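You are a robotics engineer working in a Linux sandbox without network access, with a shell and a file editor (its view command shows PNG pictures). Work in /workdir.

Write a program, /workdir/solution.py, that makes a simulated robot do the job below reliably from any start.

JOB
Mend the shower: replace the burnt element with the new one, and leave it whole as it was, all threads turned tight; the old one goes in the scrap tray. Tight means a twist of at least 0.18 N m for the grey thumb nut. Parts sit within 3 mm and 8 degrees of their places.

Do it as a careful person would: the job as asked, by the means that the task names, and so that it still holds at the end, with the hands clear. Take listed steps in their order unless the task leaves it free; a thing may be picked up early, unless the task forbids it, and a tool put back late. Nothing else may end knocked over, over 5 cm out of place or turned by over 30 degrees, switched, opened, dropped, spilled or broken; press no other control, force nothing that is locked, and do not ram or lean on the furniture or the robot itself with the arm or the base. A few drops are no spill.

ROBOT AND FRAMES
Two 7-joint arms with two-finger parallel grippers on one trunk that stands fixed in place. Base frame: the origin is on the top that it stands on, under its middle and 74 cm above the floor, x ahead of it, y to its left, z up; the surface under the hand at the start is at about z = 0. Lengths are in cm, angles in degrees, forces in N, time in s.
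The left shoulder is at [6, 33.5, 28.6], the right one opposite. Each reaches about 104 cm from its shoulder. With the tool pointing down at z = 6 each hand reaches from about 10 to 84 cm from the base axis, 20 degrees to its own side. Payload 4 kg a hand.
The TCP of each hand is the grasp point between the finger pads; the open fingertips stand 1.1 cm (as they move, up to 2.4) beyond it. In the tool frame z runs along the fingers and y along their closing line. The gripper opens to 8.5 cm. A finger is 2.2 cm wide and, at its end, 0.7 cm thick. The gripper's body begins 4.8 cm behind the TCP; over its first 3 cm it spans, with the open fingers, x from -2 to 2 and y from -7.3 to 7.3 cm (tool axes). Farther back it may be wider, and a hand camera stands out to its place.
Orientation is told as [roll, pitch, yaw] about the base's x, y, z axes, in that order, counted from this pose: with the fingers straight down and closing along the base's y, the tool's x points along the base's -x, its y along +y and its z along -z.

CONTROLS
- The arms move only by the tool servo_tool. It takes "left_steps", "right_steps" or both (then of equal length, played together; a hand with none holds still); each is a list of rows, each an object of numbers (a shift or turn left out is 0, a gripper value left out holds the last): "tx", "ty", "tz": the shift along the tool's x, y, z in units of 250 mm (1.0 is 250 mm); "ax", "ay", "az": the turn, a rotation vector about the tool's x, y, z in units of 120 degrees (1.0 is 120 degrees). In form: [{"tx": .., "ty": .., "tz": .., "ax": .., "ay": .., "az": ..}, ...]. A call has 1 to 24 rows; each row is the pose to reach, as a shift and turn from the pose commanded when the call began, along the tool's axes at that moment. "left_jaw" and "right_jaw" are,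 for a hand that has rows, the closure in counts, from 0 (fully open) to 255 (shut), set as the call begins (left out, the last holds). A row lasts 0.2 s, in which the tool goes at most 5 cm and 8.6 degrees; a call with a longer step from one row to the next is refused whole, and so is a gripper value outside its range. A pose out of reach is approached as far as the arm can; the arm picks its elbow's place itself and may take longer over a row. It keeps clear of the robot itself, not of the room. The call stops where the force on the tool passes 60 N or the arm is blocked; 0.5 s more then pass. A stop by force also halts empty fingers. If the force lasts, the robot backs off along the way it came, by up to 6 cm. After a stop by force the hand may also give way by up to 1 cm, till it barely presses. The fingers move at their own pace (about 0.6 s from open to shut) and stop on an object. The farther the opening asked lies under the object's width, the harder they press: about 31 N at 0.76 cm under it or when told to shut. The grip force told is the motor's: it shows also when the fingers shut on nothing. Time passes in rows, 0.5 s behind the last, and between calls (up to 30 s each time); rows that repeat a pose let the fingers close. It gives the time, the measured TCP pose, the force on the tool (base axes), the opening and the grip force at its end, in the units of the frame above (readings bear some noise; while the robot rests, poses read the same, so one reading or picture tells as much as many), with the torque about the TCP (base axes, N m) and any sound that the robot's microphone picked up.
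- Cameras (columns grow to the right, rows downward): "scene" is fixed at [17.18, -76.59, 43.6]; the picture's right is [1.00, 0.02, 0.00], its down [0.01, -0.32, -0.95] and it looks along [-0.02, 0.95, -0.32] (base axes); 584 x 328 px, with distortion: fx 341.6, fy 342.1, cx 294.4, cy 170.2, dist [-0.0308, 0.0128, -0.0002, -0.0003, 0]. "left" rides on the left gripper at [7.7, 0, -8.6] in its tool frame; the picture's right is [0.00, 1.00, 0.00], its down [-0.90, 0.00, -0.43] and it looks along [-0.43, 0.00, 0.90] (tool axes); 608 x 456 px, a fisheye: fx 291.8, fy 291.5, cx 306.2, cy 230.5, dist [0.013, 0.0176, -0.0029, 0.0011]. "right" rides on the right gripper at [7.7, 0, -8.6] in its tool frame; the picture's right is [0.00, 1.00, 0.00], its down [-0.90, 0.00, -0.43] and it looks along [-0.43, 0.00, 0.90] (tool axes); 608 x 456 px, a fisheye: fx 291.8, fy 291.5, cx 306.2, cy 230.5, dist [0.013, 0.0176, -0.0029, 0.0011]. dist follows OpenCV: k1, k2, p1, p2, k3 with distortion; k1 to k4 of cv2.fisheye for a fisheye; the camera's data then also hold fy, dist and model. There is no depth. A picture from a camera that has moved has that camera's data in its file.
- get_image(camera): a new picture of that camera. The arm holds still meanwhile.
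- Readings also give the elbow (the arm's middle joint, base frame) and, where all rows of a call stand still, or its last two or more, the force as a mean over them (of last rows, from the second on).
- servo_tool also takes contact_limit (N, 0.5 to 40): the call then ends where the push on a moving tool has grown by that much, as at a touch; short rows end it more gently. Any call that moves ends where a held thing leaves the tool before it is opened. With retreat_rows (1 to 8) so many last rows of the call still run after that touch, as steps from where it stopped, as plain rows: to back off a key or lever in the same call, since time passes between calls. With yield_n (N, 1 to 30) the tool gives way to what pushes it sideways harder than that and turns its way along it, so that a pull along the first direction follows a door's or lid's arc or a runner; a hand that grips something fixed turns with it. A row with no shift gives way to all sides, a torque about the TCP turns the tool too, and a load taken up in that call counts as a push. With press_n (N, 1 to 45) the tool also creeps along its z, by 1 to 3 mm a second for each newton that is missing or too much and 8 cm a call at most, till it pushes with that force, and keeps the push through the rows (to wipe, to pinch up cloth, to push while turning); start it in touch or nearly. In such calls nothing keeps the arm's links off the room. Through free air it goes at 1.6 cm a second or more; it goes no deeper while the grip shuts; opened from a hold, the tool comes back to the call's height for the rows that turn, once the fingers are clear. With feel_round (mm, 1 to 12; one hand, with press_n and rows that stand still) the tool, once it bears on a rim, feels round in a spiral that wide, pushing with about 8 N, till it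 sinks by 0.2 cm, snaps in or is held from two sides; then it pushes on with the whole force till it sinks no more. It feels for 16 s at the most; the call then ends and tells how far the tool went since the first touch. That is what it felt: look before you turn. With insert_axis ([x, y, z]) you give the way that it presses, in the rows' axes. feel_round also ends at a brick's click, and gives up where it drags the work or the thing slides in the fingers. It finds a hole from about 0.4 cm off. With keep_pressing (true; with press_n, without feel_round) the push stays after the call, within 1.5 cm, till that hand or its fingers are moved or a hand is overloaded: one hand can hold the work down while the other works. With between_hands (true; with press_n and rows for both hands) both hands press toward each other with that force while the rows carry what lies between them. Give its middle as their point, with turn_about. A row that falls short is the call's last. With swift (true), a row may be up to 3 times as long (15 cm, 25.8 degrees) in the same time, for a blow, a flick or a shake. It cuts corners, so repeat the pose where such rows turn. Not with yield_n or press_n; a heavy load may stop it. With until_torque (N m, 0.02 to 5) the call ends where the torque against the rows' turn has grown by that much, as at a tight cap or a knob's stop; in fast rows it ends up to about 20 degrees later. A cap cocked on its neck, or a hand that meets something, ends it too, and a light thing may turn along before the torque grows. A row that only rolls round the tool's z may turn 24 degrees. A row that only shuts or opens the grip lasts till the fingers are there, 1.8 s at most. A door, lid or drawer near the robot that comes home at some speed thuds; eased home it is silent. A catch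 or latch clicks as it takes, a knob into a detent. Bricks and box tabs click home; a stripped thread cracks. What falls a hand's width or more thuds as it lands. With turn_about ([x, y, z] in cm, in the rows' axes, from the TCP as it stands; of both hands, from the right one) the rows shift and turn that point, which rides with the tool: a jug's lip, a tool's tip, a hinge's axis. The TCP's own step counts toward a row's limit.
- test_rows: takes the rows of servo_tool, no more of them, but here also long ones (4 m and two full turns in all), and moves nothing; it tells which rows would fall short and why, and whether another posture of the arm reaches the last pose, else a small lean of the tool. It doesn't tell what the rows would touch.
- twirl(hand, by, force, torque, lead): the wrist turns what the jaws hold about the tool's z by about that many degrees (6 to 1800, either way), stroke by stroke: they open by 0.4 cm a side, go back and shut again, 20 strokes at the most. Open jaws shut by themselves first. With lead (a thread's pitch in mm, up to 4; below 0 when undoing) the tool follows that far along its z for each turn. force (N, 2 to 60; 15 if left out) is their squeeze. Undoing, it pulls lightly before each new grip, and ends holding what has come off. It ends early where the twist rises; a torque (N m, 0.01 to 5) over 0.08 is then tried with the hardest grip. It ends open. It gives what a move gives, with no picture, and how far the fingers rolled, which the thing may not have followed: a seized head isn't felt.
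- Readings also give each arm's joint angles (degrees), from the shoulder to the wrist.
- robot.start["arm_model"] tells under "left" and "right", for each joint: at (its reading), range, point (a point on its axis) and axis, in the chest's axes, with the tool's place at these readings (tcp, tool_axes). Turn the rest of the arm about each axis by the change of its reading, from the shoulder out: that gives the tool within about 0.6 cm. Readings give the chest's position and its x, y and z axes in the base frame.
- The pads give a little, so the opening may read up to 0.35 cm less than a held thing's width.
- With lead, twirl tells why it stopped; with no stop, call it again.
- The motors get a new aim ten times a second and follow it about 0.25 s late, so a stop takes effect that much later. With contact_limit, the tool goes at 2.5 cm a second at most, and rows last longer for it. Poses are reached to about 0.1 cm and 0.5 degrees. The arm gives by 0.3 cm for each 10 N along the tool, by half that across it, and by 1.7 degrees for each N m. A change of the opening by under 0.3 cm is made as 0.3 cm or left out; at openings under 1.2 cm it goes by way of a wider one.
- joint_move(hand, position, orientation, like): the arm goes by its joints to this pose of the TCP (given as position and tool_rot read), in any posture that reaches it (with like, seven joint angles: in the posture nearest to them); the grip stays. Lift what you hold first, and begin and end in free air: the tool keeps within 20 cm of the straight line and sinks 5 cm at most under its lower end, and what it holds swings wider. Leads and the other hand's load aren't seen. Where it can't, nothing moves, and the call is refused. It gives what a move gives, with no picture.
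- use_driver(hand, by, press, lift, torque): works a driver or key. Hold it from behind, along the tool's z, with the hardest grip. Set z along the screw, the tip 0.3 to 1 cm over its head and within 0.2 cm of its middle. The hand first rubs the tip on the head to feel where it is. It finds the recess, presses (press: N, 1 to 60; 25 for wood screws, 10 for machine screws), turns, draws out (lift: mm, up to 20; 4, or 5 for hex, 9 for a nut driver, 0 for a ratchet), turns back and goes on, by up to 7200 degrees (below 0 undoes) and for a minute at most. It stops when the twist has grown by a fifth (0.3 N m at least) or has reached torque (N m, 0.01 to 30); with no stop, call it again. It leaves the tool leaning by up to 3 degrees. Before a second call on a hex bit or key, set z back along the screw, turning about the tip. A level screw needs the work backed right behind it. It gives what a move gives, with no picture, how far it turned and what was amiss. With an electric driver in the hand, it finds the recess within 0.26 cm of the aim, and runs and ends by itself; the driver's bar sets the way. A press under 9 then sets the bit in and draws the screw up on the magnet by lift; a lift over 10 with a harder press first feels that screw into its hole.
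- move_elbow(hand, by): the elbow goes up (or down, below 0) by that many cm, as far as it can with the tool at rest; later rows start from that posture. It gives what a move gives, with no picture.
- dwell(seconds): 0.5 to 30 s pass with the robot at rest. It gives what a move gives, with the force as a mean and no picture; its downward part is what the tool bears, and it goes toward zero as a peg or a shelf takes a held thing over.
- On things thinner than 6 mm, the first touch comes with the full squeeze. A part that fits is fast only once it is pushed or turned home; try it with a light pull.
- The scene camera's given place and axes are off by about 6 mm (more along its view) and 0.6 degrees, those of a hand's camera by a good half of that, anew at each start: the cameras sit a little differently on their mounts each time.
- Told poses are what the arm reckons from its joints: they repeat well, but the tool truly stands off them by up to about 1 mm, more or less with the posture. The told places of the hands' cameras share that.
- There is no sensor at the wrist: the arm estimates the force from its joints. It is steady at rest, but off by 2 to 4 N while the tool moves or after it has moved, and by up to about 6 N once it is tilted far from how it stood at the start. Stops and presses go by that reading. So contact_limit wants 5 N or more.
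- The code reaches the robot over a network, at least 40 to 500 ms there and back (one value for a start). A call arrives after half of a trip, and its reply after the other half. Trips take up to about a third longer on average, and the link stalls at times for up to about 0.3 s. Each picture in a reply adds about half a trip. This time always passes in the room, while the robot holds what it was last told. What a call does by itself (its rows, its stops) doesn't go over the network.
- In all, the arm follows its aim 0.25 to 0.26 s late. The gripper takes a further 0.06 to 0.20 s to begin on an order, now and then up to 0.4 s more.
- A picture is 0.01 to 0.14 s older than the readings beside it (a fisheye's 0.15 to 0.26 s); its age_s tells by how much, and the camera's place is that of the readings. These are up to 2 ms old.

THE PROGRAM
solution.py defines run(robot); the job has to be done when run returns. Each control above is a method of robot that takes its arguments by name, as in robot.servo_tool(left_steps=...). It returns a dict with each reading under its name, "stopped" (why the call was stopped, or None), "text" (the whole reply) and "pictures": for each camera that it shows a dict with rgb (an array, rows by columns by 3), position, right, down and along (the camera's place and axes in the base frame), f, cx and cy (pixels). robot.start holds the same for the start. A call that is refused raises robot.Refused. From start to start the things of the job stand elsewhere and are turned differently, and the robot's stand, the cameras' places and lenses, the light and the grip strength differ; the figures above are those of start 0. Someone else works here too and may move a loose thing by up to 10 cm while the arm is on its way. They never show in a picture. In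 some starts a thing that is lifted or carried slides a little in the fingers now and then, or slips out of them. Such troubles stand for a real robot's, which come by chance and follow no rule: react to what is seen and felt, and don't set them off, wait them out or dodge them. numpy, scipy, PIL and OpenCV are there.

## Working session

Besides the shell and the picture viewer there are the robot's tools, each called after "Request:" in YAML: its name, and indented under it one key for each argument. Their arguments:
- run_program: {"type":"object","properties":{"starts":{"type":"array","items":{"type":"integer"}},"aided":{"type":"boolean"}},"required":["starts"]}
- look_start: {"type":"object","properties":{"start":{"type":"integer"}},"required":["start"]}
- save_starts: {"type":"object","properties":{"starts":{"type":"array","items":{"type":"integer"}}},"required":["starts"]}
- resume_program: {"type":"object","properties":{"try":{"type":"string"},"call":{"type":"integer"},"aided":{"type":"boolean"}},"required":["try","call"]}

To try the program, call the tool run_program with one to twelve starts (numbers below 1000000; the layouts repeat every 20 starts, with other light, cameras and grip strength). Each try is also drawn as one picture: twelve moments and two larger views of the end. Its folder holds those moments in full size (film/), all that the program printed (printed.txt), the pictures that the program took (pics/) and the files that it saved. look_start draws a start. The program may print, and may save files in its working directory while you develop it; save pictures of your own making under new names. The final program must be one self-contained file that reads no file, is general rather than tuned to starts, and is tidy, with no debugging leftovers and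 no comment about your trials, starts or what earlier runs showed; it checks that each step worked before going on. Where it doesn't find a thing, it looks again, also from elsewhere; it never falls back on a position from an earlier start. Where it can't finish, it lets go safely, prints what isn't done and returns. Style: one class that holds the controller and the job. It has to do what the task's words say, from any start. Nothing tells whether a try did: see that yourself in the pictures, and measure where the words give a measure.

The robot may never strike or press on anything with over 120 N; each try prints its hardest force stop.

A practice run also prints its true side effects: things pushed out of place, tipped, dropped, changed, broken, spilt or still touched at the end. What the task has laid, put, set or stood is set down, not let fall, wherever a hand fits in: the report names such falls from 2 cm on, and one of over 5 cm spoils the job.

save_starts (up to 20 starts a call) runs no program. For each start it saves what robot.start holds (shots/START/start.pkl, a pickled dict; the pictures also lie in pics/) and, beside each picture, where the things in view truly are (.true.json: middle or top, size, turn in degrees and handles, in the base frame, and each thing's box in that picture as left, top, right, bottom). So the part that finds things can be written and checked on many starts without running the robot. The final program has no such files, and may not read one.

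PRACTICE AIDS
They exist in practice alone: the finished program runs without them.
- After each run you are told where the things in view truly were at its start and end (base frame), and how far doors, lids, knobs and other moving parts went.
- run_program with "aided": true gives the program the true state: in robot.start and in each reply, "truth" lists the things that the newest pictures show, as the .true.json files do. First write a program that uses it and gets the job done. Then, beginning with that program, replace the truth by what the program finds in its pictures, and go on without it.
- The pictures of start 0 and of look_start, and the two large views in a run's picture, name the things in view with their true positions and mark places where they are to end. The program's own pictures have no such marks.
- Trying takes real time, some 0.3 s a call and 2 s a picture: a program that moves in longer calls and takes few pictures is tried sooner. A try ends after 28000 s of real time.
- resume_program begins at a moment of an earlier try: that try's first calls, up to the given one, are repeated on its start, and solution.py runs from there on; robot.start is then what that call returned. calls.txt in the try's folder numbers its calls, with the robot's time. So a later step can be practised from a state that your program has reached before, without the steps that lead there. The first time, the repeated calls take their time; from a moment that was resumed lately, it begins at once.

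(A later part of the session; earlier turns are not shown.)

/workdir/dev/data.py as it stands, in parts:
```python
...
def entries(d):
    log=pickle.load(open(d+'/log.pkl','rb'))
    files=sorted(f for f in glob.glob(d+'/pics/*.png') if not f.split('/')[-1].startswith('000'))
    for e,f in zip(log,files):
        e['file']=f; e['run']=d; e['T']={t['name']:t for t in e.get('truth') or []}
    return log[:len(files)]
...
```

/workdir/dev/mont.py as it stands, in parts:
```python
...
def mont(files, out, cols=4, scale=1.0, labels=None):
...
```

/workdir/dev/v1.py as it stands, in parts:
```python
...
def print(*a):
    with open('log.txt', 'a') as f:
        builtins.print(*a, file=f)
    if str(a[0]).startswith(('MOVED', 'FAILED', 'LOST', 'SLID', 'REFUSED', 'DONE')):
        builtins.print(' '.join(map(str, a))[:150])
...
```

View /tmp/a.png

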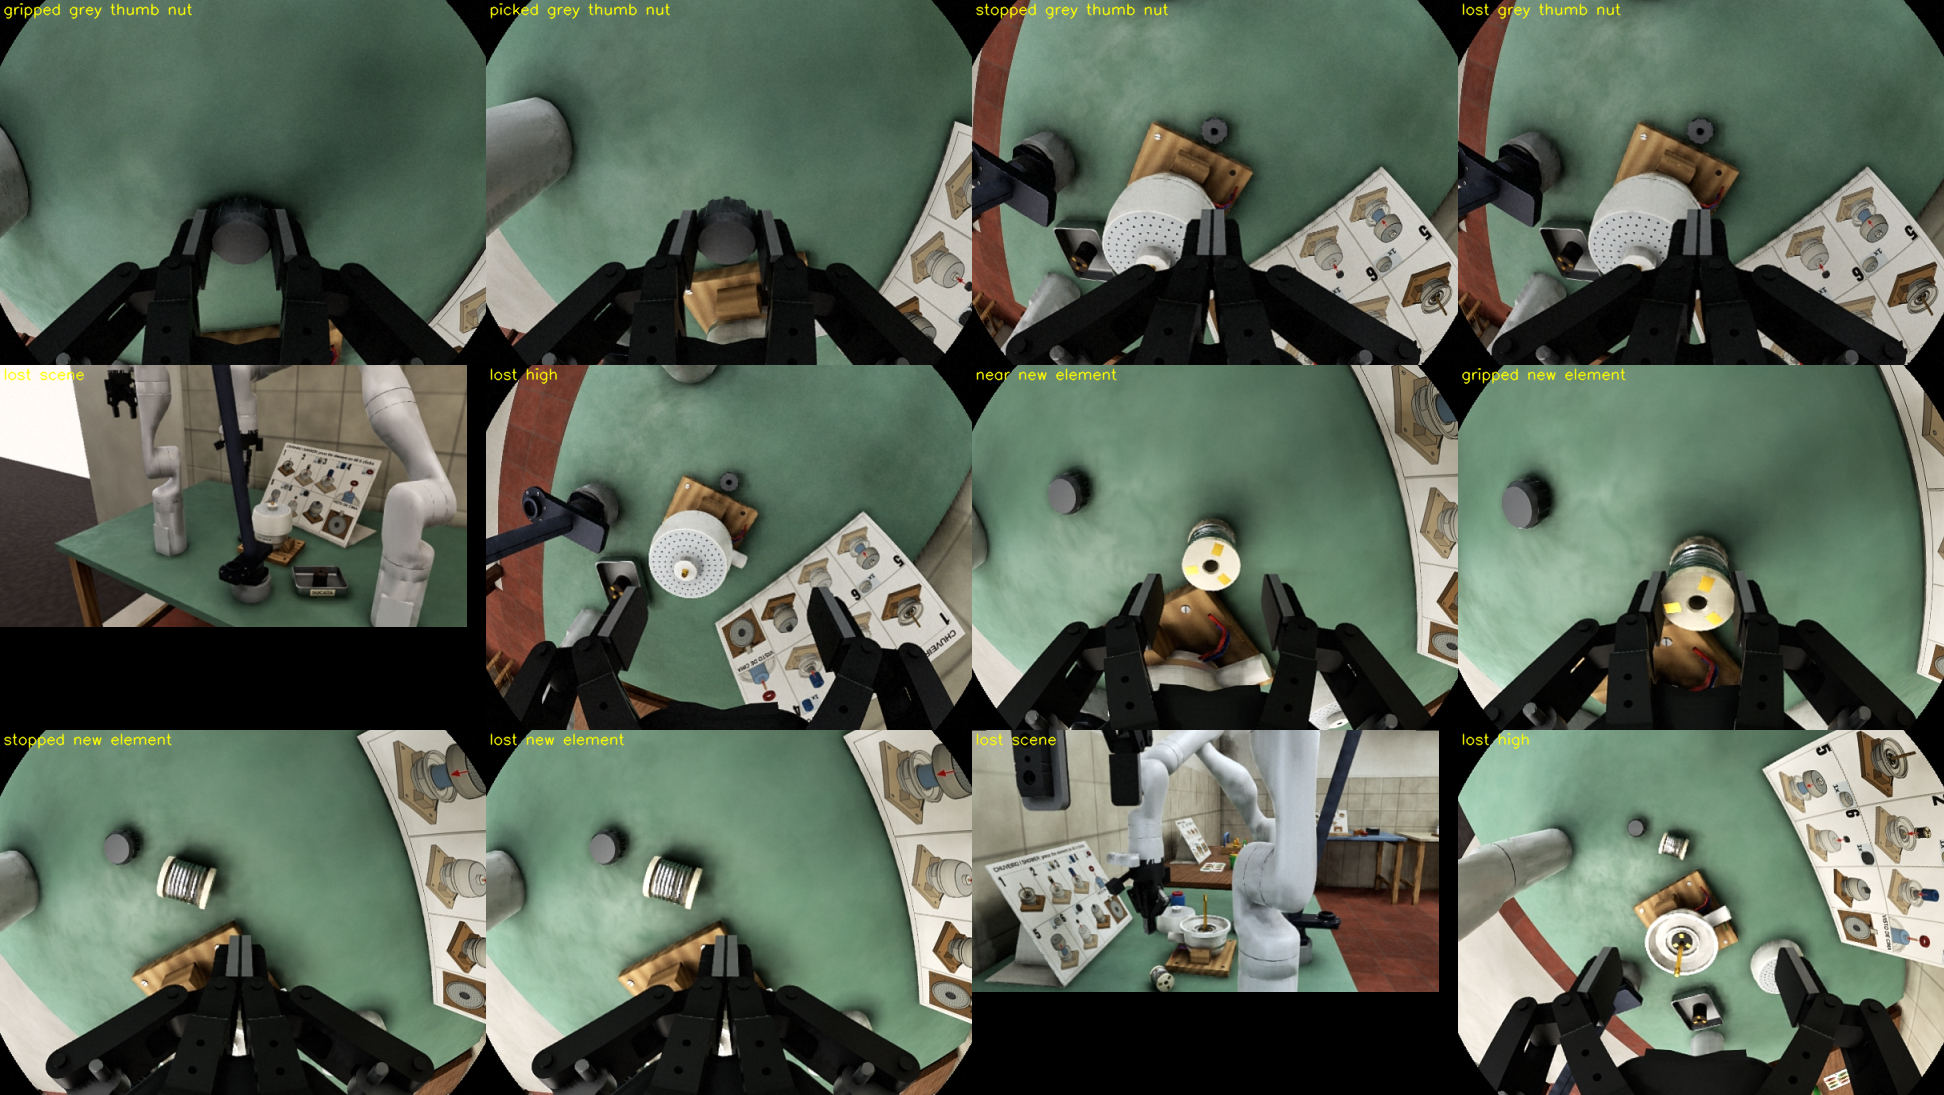

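```bash
cd /workdir && ls && ls dev runs && cat dev/v1.py
```

```text
dev
pics
runs
shots
solution.py
start0
dev:
base.py
cam.py
data.py
kin.py
lastpics.py
layouts.py
mk.sh
mont.py
show.sh
v1.py

runs:
002_start0
003_start0
004_start0
005_start0
006_start0
007_start0
008_start0
009_start0
010_start0
011_start0
012_start0
013_start0
014_start1
014_start2
015_start1
015_start11
015_start12
015_start13
015_start16
015_start17
015_start18
015_start2
015_start3
015_start4
015_start7
015_start8
016_start16
016_start2
016_start20
016_start25
016_start26
016_start29
016_start30
016_start34
016_start35
016_start39
016_start41
016_start8
from collections import namedtuple
import pickle, time
import cv2
import numpy as np
from scipy.spatial.transform import Rotation as Rot
np.set_printoptions(precision=2, suppress=True, linewidth=200)

UP = np.array([0.0, 0.0, 1.0])
DOWN = np.diag([-1.0, 1.0, -1.0])
Pose = namedtuple('Pose', 'p R')
Part = namedtuple('Part', 'name radius height width grip seat touch')
NUT = Part('grey thumb nut', 1.7, 1.9, 3.4, 2.6, 15.6, 16.8)
ROSE = Part('shower rose', 6.3, 6.3, 3.2, 7.45, 9.3, 12.1)
CHAMBER = Part('blue heating chamber', 2.7, 6.4, 5.4, 5.2, 7.4, 11.6)
OLD = Part('burnt element', 1.9, 4.4, 3.8, 4.8, 7.8, 16.8)
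NEW = Part('new element', 1.9, 4.4, 3.8, 4.8, 7.8, 16.8)
ROD_TIP = 16.8
import builtins
EVENTS = []
def print(*a):
    with open('log.txt', 'a') as f:
        builtins.print(*a, file=f)
    if str(a[0]).startswith(('MOVED', 'FAILED', 'LOST', 'SLID', 'REFUSED', 'DONE')):
        builtins.print(' '.join(map(str, a))[:150])
class Lost(Exception):
    pass


def turn(axis, degrees):
    return Rot.from_euler(axis, degrees, degrees=True).as_matrix()


def pointing(yaw, lean=0.0):
    return turn('yz', [lean, yaw]) @ DOWN


def compose(a, b):
    return Pose(a.p + a.R @ b.p, a.R @ b.R)


def inverse(a):
    return Pose(-a.R.T @ a.p, a.R.T)


def wrap(degrees, period=360.0):
    return (degrees + period / 2) % period - period / 2


def yaw_of(R):
    return np.degrees(np.arctan2(-R[0, 1], R[1, 1]))


def standing(xy, z=0.0, yaw=0.0):
    return Pose(np.array([xy[0], xy[1], z], float), turn('z', yaw))


def tip_reach(gap):
    return np.sqrt(5.75 ** 2 - (gap / 2 - 0.55) ** 2) - 3.3


class Job:
    def __init__(self, robot):
        self.robot = robot
        self.state = robot.start
        self.truth = {}
        self.note_truth(robot.start)
        self.log = []
        self.load = self.prev = None
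        self.lying = {}
        self.stack = 17.5
        chest = np.array(robot.start['chest position'])
        self.shoulder = {}
        for hand in ('left', 'right'):
            model = robot.start['arm_model'][hand]
            self.shoulder[hand] = chest + [*model['point'][0][:2], 0.0]
        self.upper, self.fore, self.hand = 42.08, 31.43, 30.95

    # ---- dev
    def note_truth(self, reply):
        for t in reply.get('truth', []):
            self.truth[t['name']] = t
        self.seen = {t['name']: t for t in reply.get('truth', [])}

    def say(self, tag, part=None):
        s = self.state
        t = self.seen.get(part.name) if part else None
        print('%7.1f' % s['clock'], tag, s['right_position'], s['right_tool_rot'], 'F', s['right_ft_force'], 'gap', s['right_finger_gap'],
              'J', np.round(s['right_joint angles']).astype(int).tolist(), s.get('heard') or '', s['stopped'] or '',
              'UNREACHED' if 'out of reach' in s['text'] else '', (t['centre'], t['tilt'], t['yaw']) if t else '')

    def true_pose(self, part):
        t = self.truth[part.name]
        if t['tilt'] > 12:
            raise RuntimeError('%s tilted %s' % (part.name, t))
        return standing(t['centre'][:2], t['foot_top_z'][0], t['yaw'] - 90)

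    def picture(self, tag, camera='right'):
        time.sleep(0.4)
        reply = self.robot.get_image(camera=camera)
        self.note_truth(reply)
        pic = dict(reply['pictures'][camera])
        self.log.append(dict(tag=tag, camera=camera, cam={k: v for k, v in pic.items() if k != 'rgb'}, truth=reply.get('truth'),
                             state={k: v for k, v in self.state.items() if k.startswith('right') or k == 'clock'}))
        pickle.dump(self.log, open('log.pkl', 'wb'))
        return pic

    # ---- arm
    def tool(self, hand='right'):
        return Pose(np.array(self.state[hand + '_position']), turn('xyz', self.state[hand + '_tool_rot']) @ DOWN)

    def call(self, name, **arguments):
        self.state = getattr(self.robot, name)(**arguments)
        self.note_truth(self.state)
        if self.load and self.load[0].name in self.seen:
            t = self.seen[self.load[0].name]
            tool = self.tool()
            c = tool.R.T @ (np.array(t['centre']) - tool.p)
            print('         hold', self.state['clock'], t['name'], c, 'tilt', t['tilt'], 'lean %.1f' % np.degrees(np.arccos(-tool.R[2, 2].clip(-1, 1))), 'yaw %.0f' % wrap(t['yaw'] - yaw_of(tool.R)), 'gap', self.state['right_finger_gap'], 'z', tool.p[2])
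            if self.prev is not None and self.prev[0] is self.load[0] and np.linalg.norm(c - self.prev[1]) > 0.25:
                print('SLID', self.state['clock'], t['name'], c - self.prev[1], 'tilt', t['tilt'], 'z', tool.p[2])
            self.prev = (self.load[0], c)
        else:
            self.prev = None
        if self.state['stopped'] or self.state.get('heard') or 'out of reach' in self.state['text']:
            self.say('   ! ' + name, self.load and self.load[0])
        return self.state

    def posture(self, pose, hand='right'):
        side = 1 if hand == 'right' else -1
        wrist = pose.p - self.hand * pose.R[:, 2] - self.shoulder[hand]
        bend = (wrist @ wrist - self.upper ** 2 - self.fore ** 2) / (2 * self.upper * self.fore)
        elbow = np.arccos(np.clip(bend, -1, 1))
        lift = np.arctan2(np.hypot(*wrist[:2]), wrist[2]) - np.arctan2(self.fore * np.sin(elbow), self.upper + self.fore * np.cos(elbow))
        swing, lift, elbow = np.degrees([np.arctan2(wrist[1], wrist[0]), lift, elbow])
        a, b, c = Rot.from_matrix(turn('yz', [lift + elbow, swing]).T @ pose.R @ turn('z', 180)).as_euler('ZYZ', degrees=True)
        return np.array([side * swing, lift, 0.0, elbow, -side * a, b, -side * c])

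    def reaches(self, pose):
        q = self.posture(pose)
        return 18 < q[3] < 141 and abs(q[4]) < 80 and 6 < q[5] < 114 and abs(q[6]) < 150

    def rows_to(self, poses, hand='right'):
        back = inverse(self.tool(hand))
        rows = []
        for pose in poses:
            step = compose(back, pose)
            values = [*step.p / 25, *Rot.from_matrix(step.R).as_rotvec(degrees=True) / 120]
            rows.append(dict(zip(('tx', 'ty', 'tz', 'ax', 'ay', 'az'), map(float, values))))
        return rows

    def move(self, goal, step=3.5, hand='right', **options):
        start = self.tool(hand)
        q0, q1 = self.posture(start, hand), self.posture(goal, hand)
        side = 1 if hand == 'right' else -1
        roll = self.state[hand + '_joint angles'][6]
        expected = side * (q1[0] - q0[0] + q1[6] - roll - wrap(q0[6] - roll))
        spin = expected + wrap(yaw_of(goal.R) - yaw_of(start.R) - expected)
        lean = Rot.from_matrix(start.R.T @ turn('z', -spin) @ goal.R).as_rotvec()
        length = max(np.linalg.norm(goal.p - start.p) / step, (abs(spin) + np.degrees(np.linalg.norm(lean))) / 7.5)
        count = max(1, int(np.ceil(length)))
        paces = np.array([0.5] + [1.0] * (count - 1) + [0.5]) if step > 1 else np.ones(count)
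        shares = np.cumsum(paces) / paces.sum()
        poses = [Pose(start.p + s * (goal.p - start.p), turn('z', s * spin) @ start.R @ Rot.from_rotvec(s * lean).as_matrix()) for s in shares]
        for chunk in np.array_split(np.arange(len(poses)), -(-len(poses) // 22)):
            if self.call('servo_tool', **{hand + '_steps': self.rows_to([poses[i] for i in chunk], hand)}, **options)['stopped']:
                if 'contact_limit' not in options:
                    if self.load:
                        self.check_hold('stopped')
                    raise RuntimeError('stopped ' + self.state['text'])
                return False
        if 'contact_limit' not in options and np.linalg.norm(self.tool().p - goal.p) > 1.2:
            raise RuntimeError('not reached %s %s' % (goal, self.state['text']))
        return True

    def shift(self, by, **options):
        now = self.tool()
        return self.move(Pose(now.p + by, now.R), **options)

    def settle(self, goal):
        for _ in range(4):
            self.move(goal)
            if np.linalg.norm((self.tool().p - goal.p)[:2]) < 0.04:
                break

    def swing(self, goal, hand='right'):
        try:
            self.call('joint_move', hand=hand, position=goal.p.tolist(), like=self.posture(goal, hand).tolist(),
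                      orientation=Rot.from_matrix(goal.R @ DOWN).as_euler('xyz', degrees=True).tolist())
            return True
        except self.robot.Refused as e:
            print('REFUSED', goal.p, e)
            return False

    def jaws(self, gap):
        self.call('servo_tool', right_steps=[{}], right_jaw=int(np.clip(round(255 * (1 - gap / 8.5)), 0, 255)))

    # ---- room
    def obstacles(self, skip=None):
        boxes = [(*self.shoulder[h][:2], 0, 0, 0, 6.0, 0, 45) for h in ('left', 'right')]
        boxes += [(0, 0, 0, 0, 0, 5.0, 0, 8), (-1.5, 0, 0, 8.8, 2.9, 0, 7.5, 10.6), (-3, 0, 0, 2, 0, 2.2, 0, 60)]
        x, y = self.rod
        boxes += [(x, y, 0, 7.5, 8.5, 0, 0, 1.6), (x, y, 0, 0, 0, 6.4, 0, min(self.stack, 14.3)), (x, y, 0, 0, 0, 1.7, 0, 17.5), (x + 7, y, 0, 2, 1.2, 0, 0, 8)]
        t = self.truth['scrap']
        c, s = np.cos(np.radians(t['yaw'])), np.sin(np.radians(t['yaw']))
        for u, v, hu, hv in ((6.35, 0, 0.15, 5), (-6.35, 0, 0.15, 5), (0, 4.85, 6.5, 0.15), (0, -4.85, 6.5, 0.15)):
            boxes.append((t['top'][0] + c * u - s * v, t['top'][1] + s * u + c * v, t['yaw'], hu, hv, 0, 0, 3.0))
        t = self.truth['leaflet']
        boxes.append((*t['centre'][:2], t['yaw'], 21, 9.65, 0, 0, 26.5))
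        boxes += [(*pose.p[:2], 0, 0, 0, part.radius, 0, part.height) for part, pose in self.lying.items() if part is not skip]
        return np.array(boxes, float)

    @staticmethod
    def distance(points, boxes):
        d = points[:, None, :2] - boxes[:, :2]
        c, s = np.cos(np.radians(boxes[:, 2])), np.sin(np.radians(boxes[:, 2]))
        u, v = abs(c * d[..., 0] + s * d[..., 1]) - boxes[:, 3], abs(c * d[..., 1] - s * d[..., 0]) - boxes[:, 4]
        out = np.hypot(np.maximum(u, 0), np.maximum(v, 0)) + np.minimum(np.maximum(u, v), 0) - boxes[:, 5]
        up = np.maximum(points[:, 2:] - boxes[:, 7], boxes[:, 6] - points[:, 2:])
        return (np.hypot(np.maximum(out, 0), np.maximum(up, 0)) + np.minimum(np.maximum(out, up), 0)).min(1)

    def clearance(self, pose, gap, boxes):
        g = gap / 2
        half = [(0, g + 0.3, tip_reach(gap) - 0.9, 1.0), (0, g + 0.7, -0.8, 1.3), (0, g + 1.4, -3.2, 1.7), (0, 5.2, -6.4, 2.1), (0, 2.5, -6.6, 2.1)]
        balls = np.array(half + [(x, -y, z, r) for x, y, z, r in half] + [(0, 0, -11.5, 4.0), (7.9, 0, -9.8, 2.6), (-3.5, 0, -11, 2.3), (0, 0, -16, 4.6),
                                                                         (4.5, 0, -17, 4.0), (0, 0, -23, 4.8), (0, 0, -31, 6.0)])
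        return (self.distance(pose.p + balls[:, :3] @ pose.R.T, boxes) - balls[:, 3]).min()

    def above(self, pose, z):
        out = Pose(np.array([*pose.p[:2], z]), pose.R)
        inward = np.array([*(self.shoulder['right'] - pose.p)[:2], 0.0])
        for _ in range(30):
            if self.posture(out)[3] > 22:
                break
            out = Pose(out.p + inward / np.linalg.norm(inward), out.R)
        return out

    def travel(self, goal):
        now = self.tool()
        hang = self.load[0].grip if self.load else 2.5
        line = now.p + np.linspace(0, 1, 20)[:, None] * (goal.p - now.p)
        boxes = self.obstacles()
        boxes = boxes[boxes[:, 7] < 40]
        z = min(now.p[2], goal.p[2])
        radius = max(self.load[0].radius if self.load else 0, 5.0)
        while z < 36:
            line[:, 2] = z - hang
            low = line[:, None, :].repeat(1, 1)[:, 0]
            flat = boxes[boxes[:, 7] > z - hang - 2.0].copy()
            flat[:, 6], flat[:, 7] = -1, 99
            if not len(flat) or self.distance(low, flat).min() > radius + 2:
                break
            z += 1
        if z > now.p[2] + 0.3:
            self.move(self.above(now, z))
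        if z > goal.p[2] + 0.3:
            self.move(self.above(goal, z))
        self.move(goal)
        self.say('travelled z %.0f' % z)

    def best(self, options, gap, boxes):
        ranked = []
        for cost, pose in options:
            path = [Pose(pose.p - d * pose.R[:, 2], pose.R) for d in (0, 4, 9)]
            if all(self.reaches(p) for p in path):
                room = min(self.clearance(p, gap, boxes) for p in path)
                ranked.append((cost + abs(self.posture(pose)[6]) / 200 - min(room, 3.0) - 2 * min(room, 1.0), room, pose))
        ranked.sort(key=lambda r: r[0])
        print('   best', ['%.2f room %.1f yaw %.0f lean %.0f' % (c, r, yaw_of(p.R), np.degrees(np.arccos(-p.R[2, 2].clip(-1, 1)))) for c, r, p in ranked[:3]])
        return [pose for _, _, pose in ranked]

    def grip_pose(self, part, pose, R):
        return Pose(pose.p + (part.grip - 1.2) * UP - 1.2 * R[:, 2], R)

    def natural_yaw(self, xy):
        d = np.array(xy[:2]) - self.shoulder['right'][:2]
        return np.degrees(np.arctan2(d[1], d[0])) - 180

    # ---- steps
    def close_on(self, part, pose):
        self.jaws(0)
        self.say('closed', part)
        if abs(self.state['right_finger_gap'] - part.width) > 0.5:
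            raise RuntimeError('no grip on ' + part.name)
        self.load = (part, compose(inverse(self.tool()), self.true_pose(part)))
        self.lying.pop(part, None)

    def check_hold(self, tag):
        part = self.load[0]
        self.picture(tag + ' ' + part.name)
        self.say(tag, part)
        if abs(self.state['right_finger_gap'] - part.width) > 0.5:
            self.load = None
            self.call('dwell', seconds=2)
            self.picture('lost ' + part.name)
            self.picture('lost scene', 'scene')
            now = self.tool()
            self.jaws(8.5)
            self.move(self.above(now, 34))
            self.picture('lost high')
            print('LOST', self.state['clock'], part.name, 'tool', now.p, self.truth[part.name]['centre'], self.truth[part.name]['tilt'])
            raise Lost()
        t = self.truth[part.name]
        centre = compose(inverse(self.tool()), Pose(np.array(t['centre']), np.eye(3))).p
        old = self.load[1]
        was = old.p + old.R[:, 2] * (t['size'][2] / 2)
        print('      in hand: centre', centre, 'change', centre - was, 'tilt', t['tilt'])
        if np.linalg.norm(centre - was) > 0.2:
            self.load = (part, Pose(old.p + centre - was, old.R))

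    def pick(self, part):
        gap = part.width + 1.8
        for attempt in range(4):
            pose = self.lying[part]
            options = [(abs(lean) / 8, self.grip_pose(part, pose, pointing(yaw, lean))) for yaw in range(0, 360, 15) for lean in ((0,) if part is NUT else (0, -6, 6, -12, 12, -20, 20, -28, 28))]
            grip = self.best(options, gap, self.obstacles(part))[0]
            self.jaws(gap)
            self.travel(Pose(grip.p - 12 * grip.R[:, 2], grip.R))
            self.picture('hover ' + part.name)
            self.lying[part] = self.true_pose(part)
            if np.linalg.norm(self.lying[part].p - pose.p) > 1:
                print('MOVED', part.name, pose.p, self.lying[part].p)
                continue
            grip = self.grip_pose(part, self.lying[part], grip.R)
            self.move(Pose(grip.p - 4 * grip.R[:, 2], grip.R))
            self.picture('near ' + part.name)
            self.lying[part] = self.true_pose(part)
            if np.linalg.norm(self.lying[part].p - pose.p) > 1:
                print('MOVED late', part.name, pose.p, self.lying[part].p)
                continue
            grip = self.grip_pose(part, self.lying[part], grip.R)
            self.move(grip, step=1.2)
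            self.close_on(part, self.lying[part])
            self.check_hold('gripped')
            self.shift(-8 * grip.R[:, 2])
            self.check_hold('picked')
            return
        raise RuntimeError('cannot pick ' + part.name)

    def parking(self, part):
        boxes = self.obstacles()
        flat = boxes.copy()
        flat[:, 6], flat[:, 7] = -1, 99
        xs, ys = np.meshgrid(np.arange(0, 60, 1.5), np.arange(-52, 52, 1.5))
        spots = np.stack([xs.ravel(), ys.ravel(), np.ones(xs.size)], 1)
        room = self.distance(spots, flat) - max(part.radius, 4)
        tall = self.distance(spots, flat[boxes[:, 7] > 12])
        reach = np.linalg.norm((spots - self.shoulder['right'])[:, :2], axis=1)
        tray = np.linalg.norm(spots[:, :2] - self.truth['scrap']['top'][:2], axis=1)
        score = np.minimum(room, 6) + 0.5 * np.minimum(tall, 13) - 0.05 * np.linalg.norm(spots[:, :2] - self.rod, axis=1) - 99 * ((reach < 33) | (reach > 64) | (tray < 8) | (spots[:, 0] < 8))
        k = score.argmax()
        print('   parking', part.name, spots[k], room[k], tall[k])
        return spots[k, :2]

    def set_down(self, part):
        spot = self.parking(part)
        options = [(0, compose(standing(spot, 0, yaw), inverse(self.load[1]))) for yaw in range(0, 360, 15)]
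        goal = self.best(options, part.width + 1.8, self.obstacles())[0]
        self.travel(Pose(goal.p + 4 * UP, goal.R))
        self.check_hold('over table')
        self.move(Pose(goal.p + 1.2 * UP, goal.R))
        self.shift(-2.2 * UP, step=0.3, contact_limit=6)
        self.say('down', part)
        self.jaws(part.width + 1.8)
        self.load = None
        self.shift(9 * UP)
        self.picture('parked ' + part.name)
        self.say('parked', part)
        self.lying[part] = self.true_pose(part)

    def take_off(self, part):
        grip = Pose(np.array([*self.rod, part.seat + part.grip]), pointing(self.natural_yaw(self.rod) - (90 if part is NUT else 0)))
        self.jaws(part.width + 1.8)
        self.travel(Pose(np.array([*self.rod, 24.0]), grip.R))
        self.picture('on rod ' + part.name)
        self.move(Pose(grip.p + 2.5 * UP, grip.R))
        self.settle(Pose(grip.p + 2.5 * UP, grip.R))
        self.move(grip, step=0.8)
        if part is NUT:
            self.picture('at nut')
            for _ in range(6):
                self.call('twirl', hand='right', by=-720, force=40, lead=-1.25)
                self.say('twirl', part)
                if self.state['stopped']:
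                    break
                self.move(Pose(np.array([*self.rod, self.tool().p[2]]), grip.R))
            self.load = (part, compose(inverse(self.tool()), self.true_pose(part)))
        else:
            self.close_on(part, None)
        self.check_hold('gripped on rod')
        rise = ROD_TIP + 1.5 - compose(self.tool(), self.load[1]).p[2]
        if part is NUT:
            self.move(Pose(self.tool().p + 0.8 * UP, turn('z', -15) @ self.tool().R), step=0.4)
            self.move(Pose(self.tool().p + 1.2 * UP, turn('z', -90) @ self.tool().R))
            rise = 0
        else:
            self.shift(min(rise, 2) * UP, step=0.5)
        if rise > 2:
            self.shift((rise - 2) * UP, step=1.5)
        self.stack = part.seat
        self.check_hold('lifted')

    def scrap(self):
        for attempt in range(3):
            t = self.truth['scrap']
            options = []
            for u, v in ((0, 0), (3, 0), (-3, 0), (0, 1.5), (0, -1.5), (3, 1.5), (3, -1.5), (-3, 1.5), (-3, -1.5)):
                spot = np.array(t['top']) + turn('z', t['yaw']) @ [u, v, 0]
                for yaw in range(0, 360, 15):
                    for lean in (0, -8, 8, -16, 16, -24, 24):
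                        R = pointing(yaw, lean)
                        foot = spot + OLD.radius * abs(np.sin(np.radians(lean))) * UP
                        options.append((abs(lean) / 8 + np.hypot(u, v) / 10, Pose(foot - R @ self.load[1].p, R)))
            goal = self.best(options, OLD.width + 1.0, self.obstacles())[0]
            self.travel(Pose(goal.p + 10 * UP, goal.R))
            self.check_hold('over tray')
            if np.linalg.norm(np.array(t['top']) - self.truth['scrap']['top']) < 0.5:
                break
            print('MOVED tray', t, self.truth['scrap'])
        self.move(Pose(goal.p + 1.2 * UP, goal.R))
        self.shift(-2.2 * UP, step=0.3, contact_limit=6)
        self.say('down', OLD)
        self.jaws(OLD.width + 1.0)
        self.load = None
        self.shift(12 * UP)
        self.picture('scrapped')
        self.say('scrapped', OLD)

    def put_on(self, part):
        yaws = [180 + 120 * k for k in range(3)] if part is NEW else range(0, 360, 15) if part is NUT else [180]
        poses = [(compose(standing(self.rod, part.touch + 1, yaw), inverse(self.load[1])), yaw) for yaw in yaws]
        yaw = min(poses, key=lambda py: abs(self.posture(py[0])[6] - (90 if part is NUT else 0)))[1]
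        at = lambda z, off=(0, 0): compose(standing(self.rod + off, z, yaw), inverse(self.load[1]))
        self.travel(at(ROD_TIP + 2.0))
        self.check_hold('over rod')
        for off in [(0, 0)] + [(0.13 * np.cos(a), 0.13 * np.sin(a)) for a in np.arange(6) * np.pi / 3] + [(0.25 * np.cos(a), 0.25 * np.sin(a)) for a in np.arange(10) * np.pi / 5]:
            self.move(at(part.touch + 0.7, off), step=1.5)
            self.settle(at(part.touch + 0.7, off))
            self.say('aim', part)
            self.shift(-2.2 * UP, step=0.25, contact_limit=8)
            sunk = part.touch - compose(self.tool(), self.load[1]).p[2]
            self.say('sunk %.2f' % sunk, part)
            if sunk > (0.22 if part is NUT else 0.9):
                break
        else:
            raise RuntimeError('no hole')
        if part is NUT:
            self.picture('nut started')
            print('DONE')
            raise SystemError()
            self.call('twirl', hand='right', by=360, force=20, lead=1.25, torque=0.2)
            for _ in range(6):
                self.say('twirl', part)
                if self.state['stopped']:
                    break
                self.call('twirl', hand='right', by=720, force=20, lead=1.25, torque=0.2)
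            self.call('twirl', hand='right', by=180, force=40, lead=1.25, torque=0.3)
            self.say('tight', part)
        else:
            for _ in range(4):
                left = compose(self.tool(), self.load[1]).p[2] - part.seat
                self.shift(-(left + 1.0) * UP, step=0.5, contact_limit=10)
                self.say('seat', part)
                if compose(self.tool(), self.load[1]).p[2] - part.seat < 0.4:
                    break
            if part is NEW:
                self.shift(-2.0 * UP, step=0.2, contact_limit=26)
                self.say('press', part)
            self.picture('seated ' + part.name)
            self.jaws(part.width + 1.8)
        self.load = None
        self.stack = part.seat + part.height
        self.move(Pose(np.array([*self.rod, 24.0]), self.tool().R))
        self.picture('fitted ' + part.name)
        self.say('fitted', part)

    def run(self):
        self.swing(Pose(np.array([17.0, 62, 40]), pointing(180)), 'left')
        now = self.tool()
        if now.p[2] < 37:
            self.move(self.above(now, 38))
        self.swing(Pose(np.array([24.0, -2, 40]), pointing(0)))
        self.picture('survey')
        self.rod = np.array(self.truth[ROSE.name]['centre'][:2])
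        for p, yaw in (((32, -30, 40), -180), ((28, 18, 38), -150)):
            self.move(Pose(np.array(p, float), pointing(yaw)))
            self.picture('survey')
        self.lying[NEW] = self.true_pose(NEW)
        y0 = self.natural_yaw(self.rod)
        for dyaw, lean, dx, dy, z in ((120, 0, 5, 0, 26), (60, 0, 4, 5, 26), (0, 0, 7, 0, 27), (-60, 0, 4, -5, 26), (-120, 0, 3, 0, 23), (-60, -15, 2, 0, 25), (0, 12, 5, 0, 27), (0, 0, 0, 0, 21)):
            R = pointing(y0 + dyaw, lean)
            p = np.array([*self.rod, 14.2]) - R @ [dx, dy, z - 14.2]
            self.move(Pose(p, R))
            self.say('calib')
            self.picture('calib')
        def retry(part, first, then):
            for attempt in range(4):
                try:
                    first(part)
                    return then(part)
                except Lost:
                    pose = self.true_pose(part)
                    if np.linalg.norm(pose.p[:2] - self.rod) < 0.5:
                        if first == self.pick:
                            raise RuntimeError('fell on rod')
                        self.stack = part.seat + part.height
                    elif pose.p[2] < 0.2:
                        self.lying[part] = pose
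                        first = self.pick
                    else:
                        raise RuntimeError('fell elsewhere')
            raise RuntimeError('too many')
        for part in (NUT, ROSE, CHAMBER):
            retry(part, self.take_off, self.set_down)
        retry(OLD, self.take_off, lambda part: self.scrap())
        self.travel(Pose(np.array([*self.rod, 24.0]), pointing(y0)))
        self.picture('bare seat')
        for part in (NEW, CHAMBER, ROSE, NUT):
            retry(part, self.pick, self.put_on)
        self.move(self.above(self.tool(), 38))
        self.picture('end')


def run(robot):
    try:
        Job(robot).run()
    except RuntimeError as e:
        print('FAILED', e)
    except SystemError:
        pass
    except IndexError as e:
        print('FAILED no option', e)
```

```bash
cd /workdir && cat dev/data.py dev/cam.py dev/mont.py && ls runs/016* | head -100
```

```text
import glob, pickle, json, cv2, numpy as np
def entries(d):
    log=pickle.load(open(d+'/log.pkl','rb'))
    files=sorted(f for f in glob.glob(d+'/pics/*.png') if not f.split('/')[-1].startswith('000'))
    for e,f in zip(log,files):
        e['file']=f; e['run']=d; e['T']={t['name']:t for t in e.get('truth') or []}
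    return log[:len(files)]
def pic(e):
    c=dict(e['cam']); c['rgb']=cv2.imread(e['file'])[:,:,::-1].copy(); return c
def runs(*ns):
    return [d for n in ns for d in sorted(glob.glob('/workdir/runs/%03d_*'%n),key=lambda s:int(s.split('start')[1]))]
import json, cv2, numpy as np
np.set_printoptions(precision=3, suppress=True, linewidth=200)
def load(path):
    path=path.replace('.png','')
    d=json.load(open(path+'.json'))
    d['rgb']=cv2.imread(path+'.png')[:,:,::-1].copy()
    for k in ('position','right','down','along','dist'): d[k]=np.array(d[k],float)
    return d
def axes(c):
    M=np.array([c['right'],c['down'],c['along']]); u,s,v=np.linalg.svd(M); return u@v
def proj(c,P):
    P=np.asarray(P,float); q=(P-c['position'])@axes(c).T
    k=c['dist']
    if c['model']=='fisheye':
        r=np.hypot(q[...,0],q[...,1])+1e-9; th=np.arctan2(r,q[...,2]); t2=th*th
        td=th*(1+t2*(k[0]+t2*(k[1]+t2*(k[2]+t2*k[3]))))
        return np.stack([c['f']*td*q[...,0]/r+c['cx'],c['fy']*td*q[...,1]/r+c['cy']],-1)
    x=q[...,0]/q[...,2]; y=q[...,1]/q[...,2]; r2=x*x+y*y; s=1+k[0]*r2+k[1]*r2*r2+k[4]*r2**3
    return np.stack([c['f']*(x*s+2*k[2]*x*y+k[3]*(r2+2*x*x))+c['cx'],c['fy']*(y*s+k[2]*(r2+2*y*y)+2*k[3]*x*y)+c['cy']],-1)
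def ray(c,uv):
    uv=np.asarray(uv,float); x=(uv[...,0]-c['cx'])/c['f']; y=(uv[...,1]-c['cy'])/c['fy']; td=np.hypot(x,y)+1e-9; th=td.copy(); k=c['dist']
    for _ in range(12):
        t2=th*th; th=td/(1+t2*(k[0]+t2*(k[1]+t2*(k[2]+t2*k[3]))))
    return np.stack([np.sin(th)*x/td,np.sin(th)*y/td,np.cos(th)],-1)@axes(c)
def onz(c,uv,z):
    d=ray(c,uv); return c['position']+d*((z-c['position'][2])/d[...,2])[...,None]
def ortho(c,xy,z,half,res):
    g=np.arange(-half,half+1e-6,res); X,Y=np.meshgrid(xy[0]+g,xy[1]+g,indexing='ij')
    uv=proj(c,np.stack([X,Y,np.full_like(X,z)],-1)).astype(np.float32)
    return cv2.remap(c['rgb'],uv[...,0],uv[...,1],cv2.INTER_CUBIC)
def side(c,xy,z0,z1,half,res=0.02):
    """vertical plane through xy facing the camera, with a cm grid"""
    d=np.array(xy)-c['position'][:2]; d/=np.linalg.norm(d); e=np.array([d[1],-d[0]])
    S,Z=np.meshgrid(np.arange(-half,half,res),np.arange(z1,z0,-res))
    uv=proj(c,np.stack([xy[0]+S*e[0],xy[1]+S*e[1],Z],-1)).astype(np.float32)
    im=cv2.remap(c['rgb'],uv[...,0],uv[...,1],cv2.INTER_CUBIC)[:,:,::-1].copy()
    for z in range(int(np.ceil(z0)),int(z1)+1):
        y=int((z1-z)/res); cv2.line(im,(0,y),(im.shape[1],y),(255,0,255),1); cv2.putText(im,str(z),(2,y-2),0,0.45,(0,0,255),1)
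    for s in range(-int(half),int(half)+1):
        x=int((s+half)/res); cv2.line(im,(x,0),(x,im.shape[0]),(255,200,0),1)
    return im
import sys, cv2, numpy as np
def mont(files, out, cols=4, scale=1.0, labels=None):
    ims=[cv2.imread(f) if isinstance(f,str) else f for f in files]
    ims=[cv2.resize(i,None,fx=scale,fy=scale,interpolation=cv2.INTER_AREA if scale<1 else cv2.INTER_CUBIC) for i in ims]
    h=max(i.shape[0] for i in ims); w=max(i.shape[1] for i in ims)
    rows=(len(ims)+cols-1)//cols
    M=np.zeros((rows*h,cols*w,3),np.uint8)
    for k,i in enumerate(ims):
        r,c=divmod(k,cols)
        M[r*h:r*h+i.shape[0],c*w:c*w+i.shape[1]]=i
        lab=labels[k] if labels else (files[k].split('/')[-1] if isinstance(files[k],str) else str(k))
        cv2.putText(M,str(lab),(c*w+3,r*h+14),0,0.5,(0,255,255),1,cv2.LINE_AA)
    cv2.imwrite(out,M)
if __name__=='__main__':
    mont(sys.argv[4:],sys.argv[1],int(sys.argv[2]),float(sys.argv[3]))
runs/016_start16:
calls.txt
film
film.png
log.pkl
log.txt
pics
printed.txt
solution.py

runs/016_start2:
calls.txt
film
film.png
log.pkl
log.txt
pics
printed.txt
solution.py

runs/016_start20:
calls.txt
film
film.png
log.pkl
log.txt
pics
printed.txt
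solution.py

runs/016_start25:
calls.txt
film
film.png
log.pkl
log.txt
pics
printed.txt
solution.py

runs/016_start26:
calls.txt
film
film.png
log.pkl
log.txt
pics
printed.txt
solution.py

runs/016_start29:
calls.txt
film
film.png
log.pkl
log.txt
pics
printed.txt
solution.py

runs/016_start30:
calls.txt
film
film.png
log.pkl
log.txt
pics
printed.txt
solution.py

runs/016_start34:
calls.txt
film
film.png
log.pkl
log.txt
pics
printed.txt
solution.py

runs/016_start35:
calls.txt
film
film.png
log.pkl
log.txt
pics
printed.txt
solution.py

runs/016_start39:
calls.txt
film
film.png
log.pkl
log.txt
pics
printed.txt
solution.py
```

```bash
cd /workdir && cat > /tmp/a.py <<'E'
import sys; sys.path.insert(0,'dev')
from data import *; from mont import mont
d='/workdir/runs/016_start25'
E=entries(d)
print(len(E)); print([e['tag'] for e in E])
mont([e['file'] for e in E[:12]],'pics/m1.png',4,0.8,[e['tag'] for e in E[:12]])
mont([e['file'] for e in E[12:28]],'pics/m2.png',4,0.8,[e['tag'] for e in E[12:28]])
mont([e['file'] for e in E[28:48]],'pics/m3.png',4,0.8,[e['tag'] for e in E[28:48]])
mont([e['file'] for e in E[48:]],'pics/m4.png',4,0.8,[e['tag'] for e in E[48:]])
E
python /tmp/a.py
```

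```text
60
['survey', 'survey', 'survey', 'calib', 'calib', 'calib', 'calib', 'calib', 'calib', 'calib', 'calib', 'on rod grey thumb nut', 'at nut', 'gripped on rod grey thumb nut', 'lifted grey thumb nut', 'over table grey thumb nut', 'parked grey thumb nut', 'on rod shower rose', 'gripped on rod shower rose', 'lifted shower rose', 'over table shower rose', 'parked shower rose', 'on rod blue heating chamber', 'gripped on rod blue heating chamber', 'lifted blue heating chamber', 'over table blue heating chamber', 'parked blue heating chamber', 'on rod burnt element', 'gripped on rod burnt element', 'lifted burnt element', 'over tray burnt element', 'scrapped', 'bare seat', 'hover new element', 'near new element', 'gripped new element', 'picked new element', 'over rod new element', 'seated new element', 'fitted new element', 'hover blue heating chamber', 'near blue heating chamber', 'gripped blue heating chamber', 'picked blue heating chamber', 'over rod blue heating chamber', 'seated blue heating chamber', 'fitted blue heating chamber', 'hover shower rose', 'near shower rose', 'gripped shower rose', 'picked shower rose', 'over rod shower rose', 'seated shower rose', 'fitted shower rose', 'hover grey thumb nut', 'near grey thumb nut', 'gripped grey thumb nut', 'picked grey thumb nut', 'over rod grey thumb nut', 'nut started']
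```

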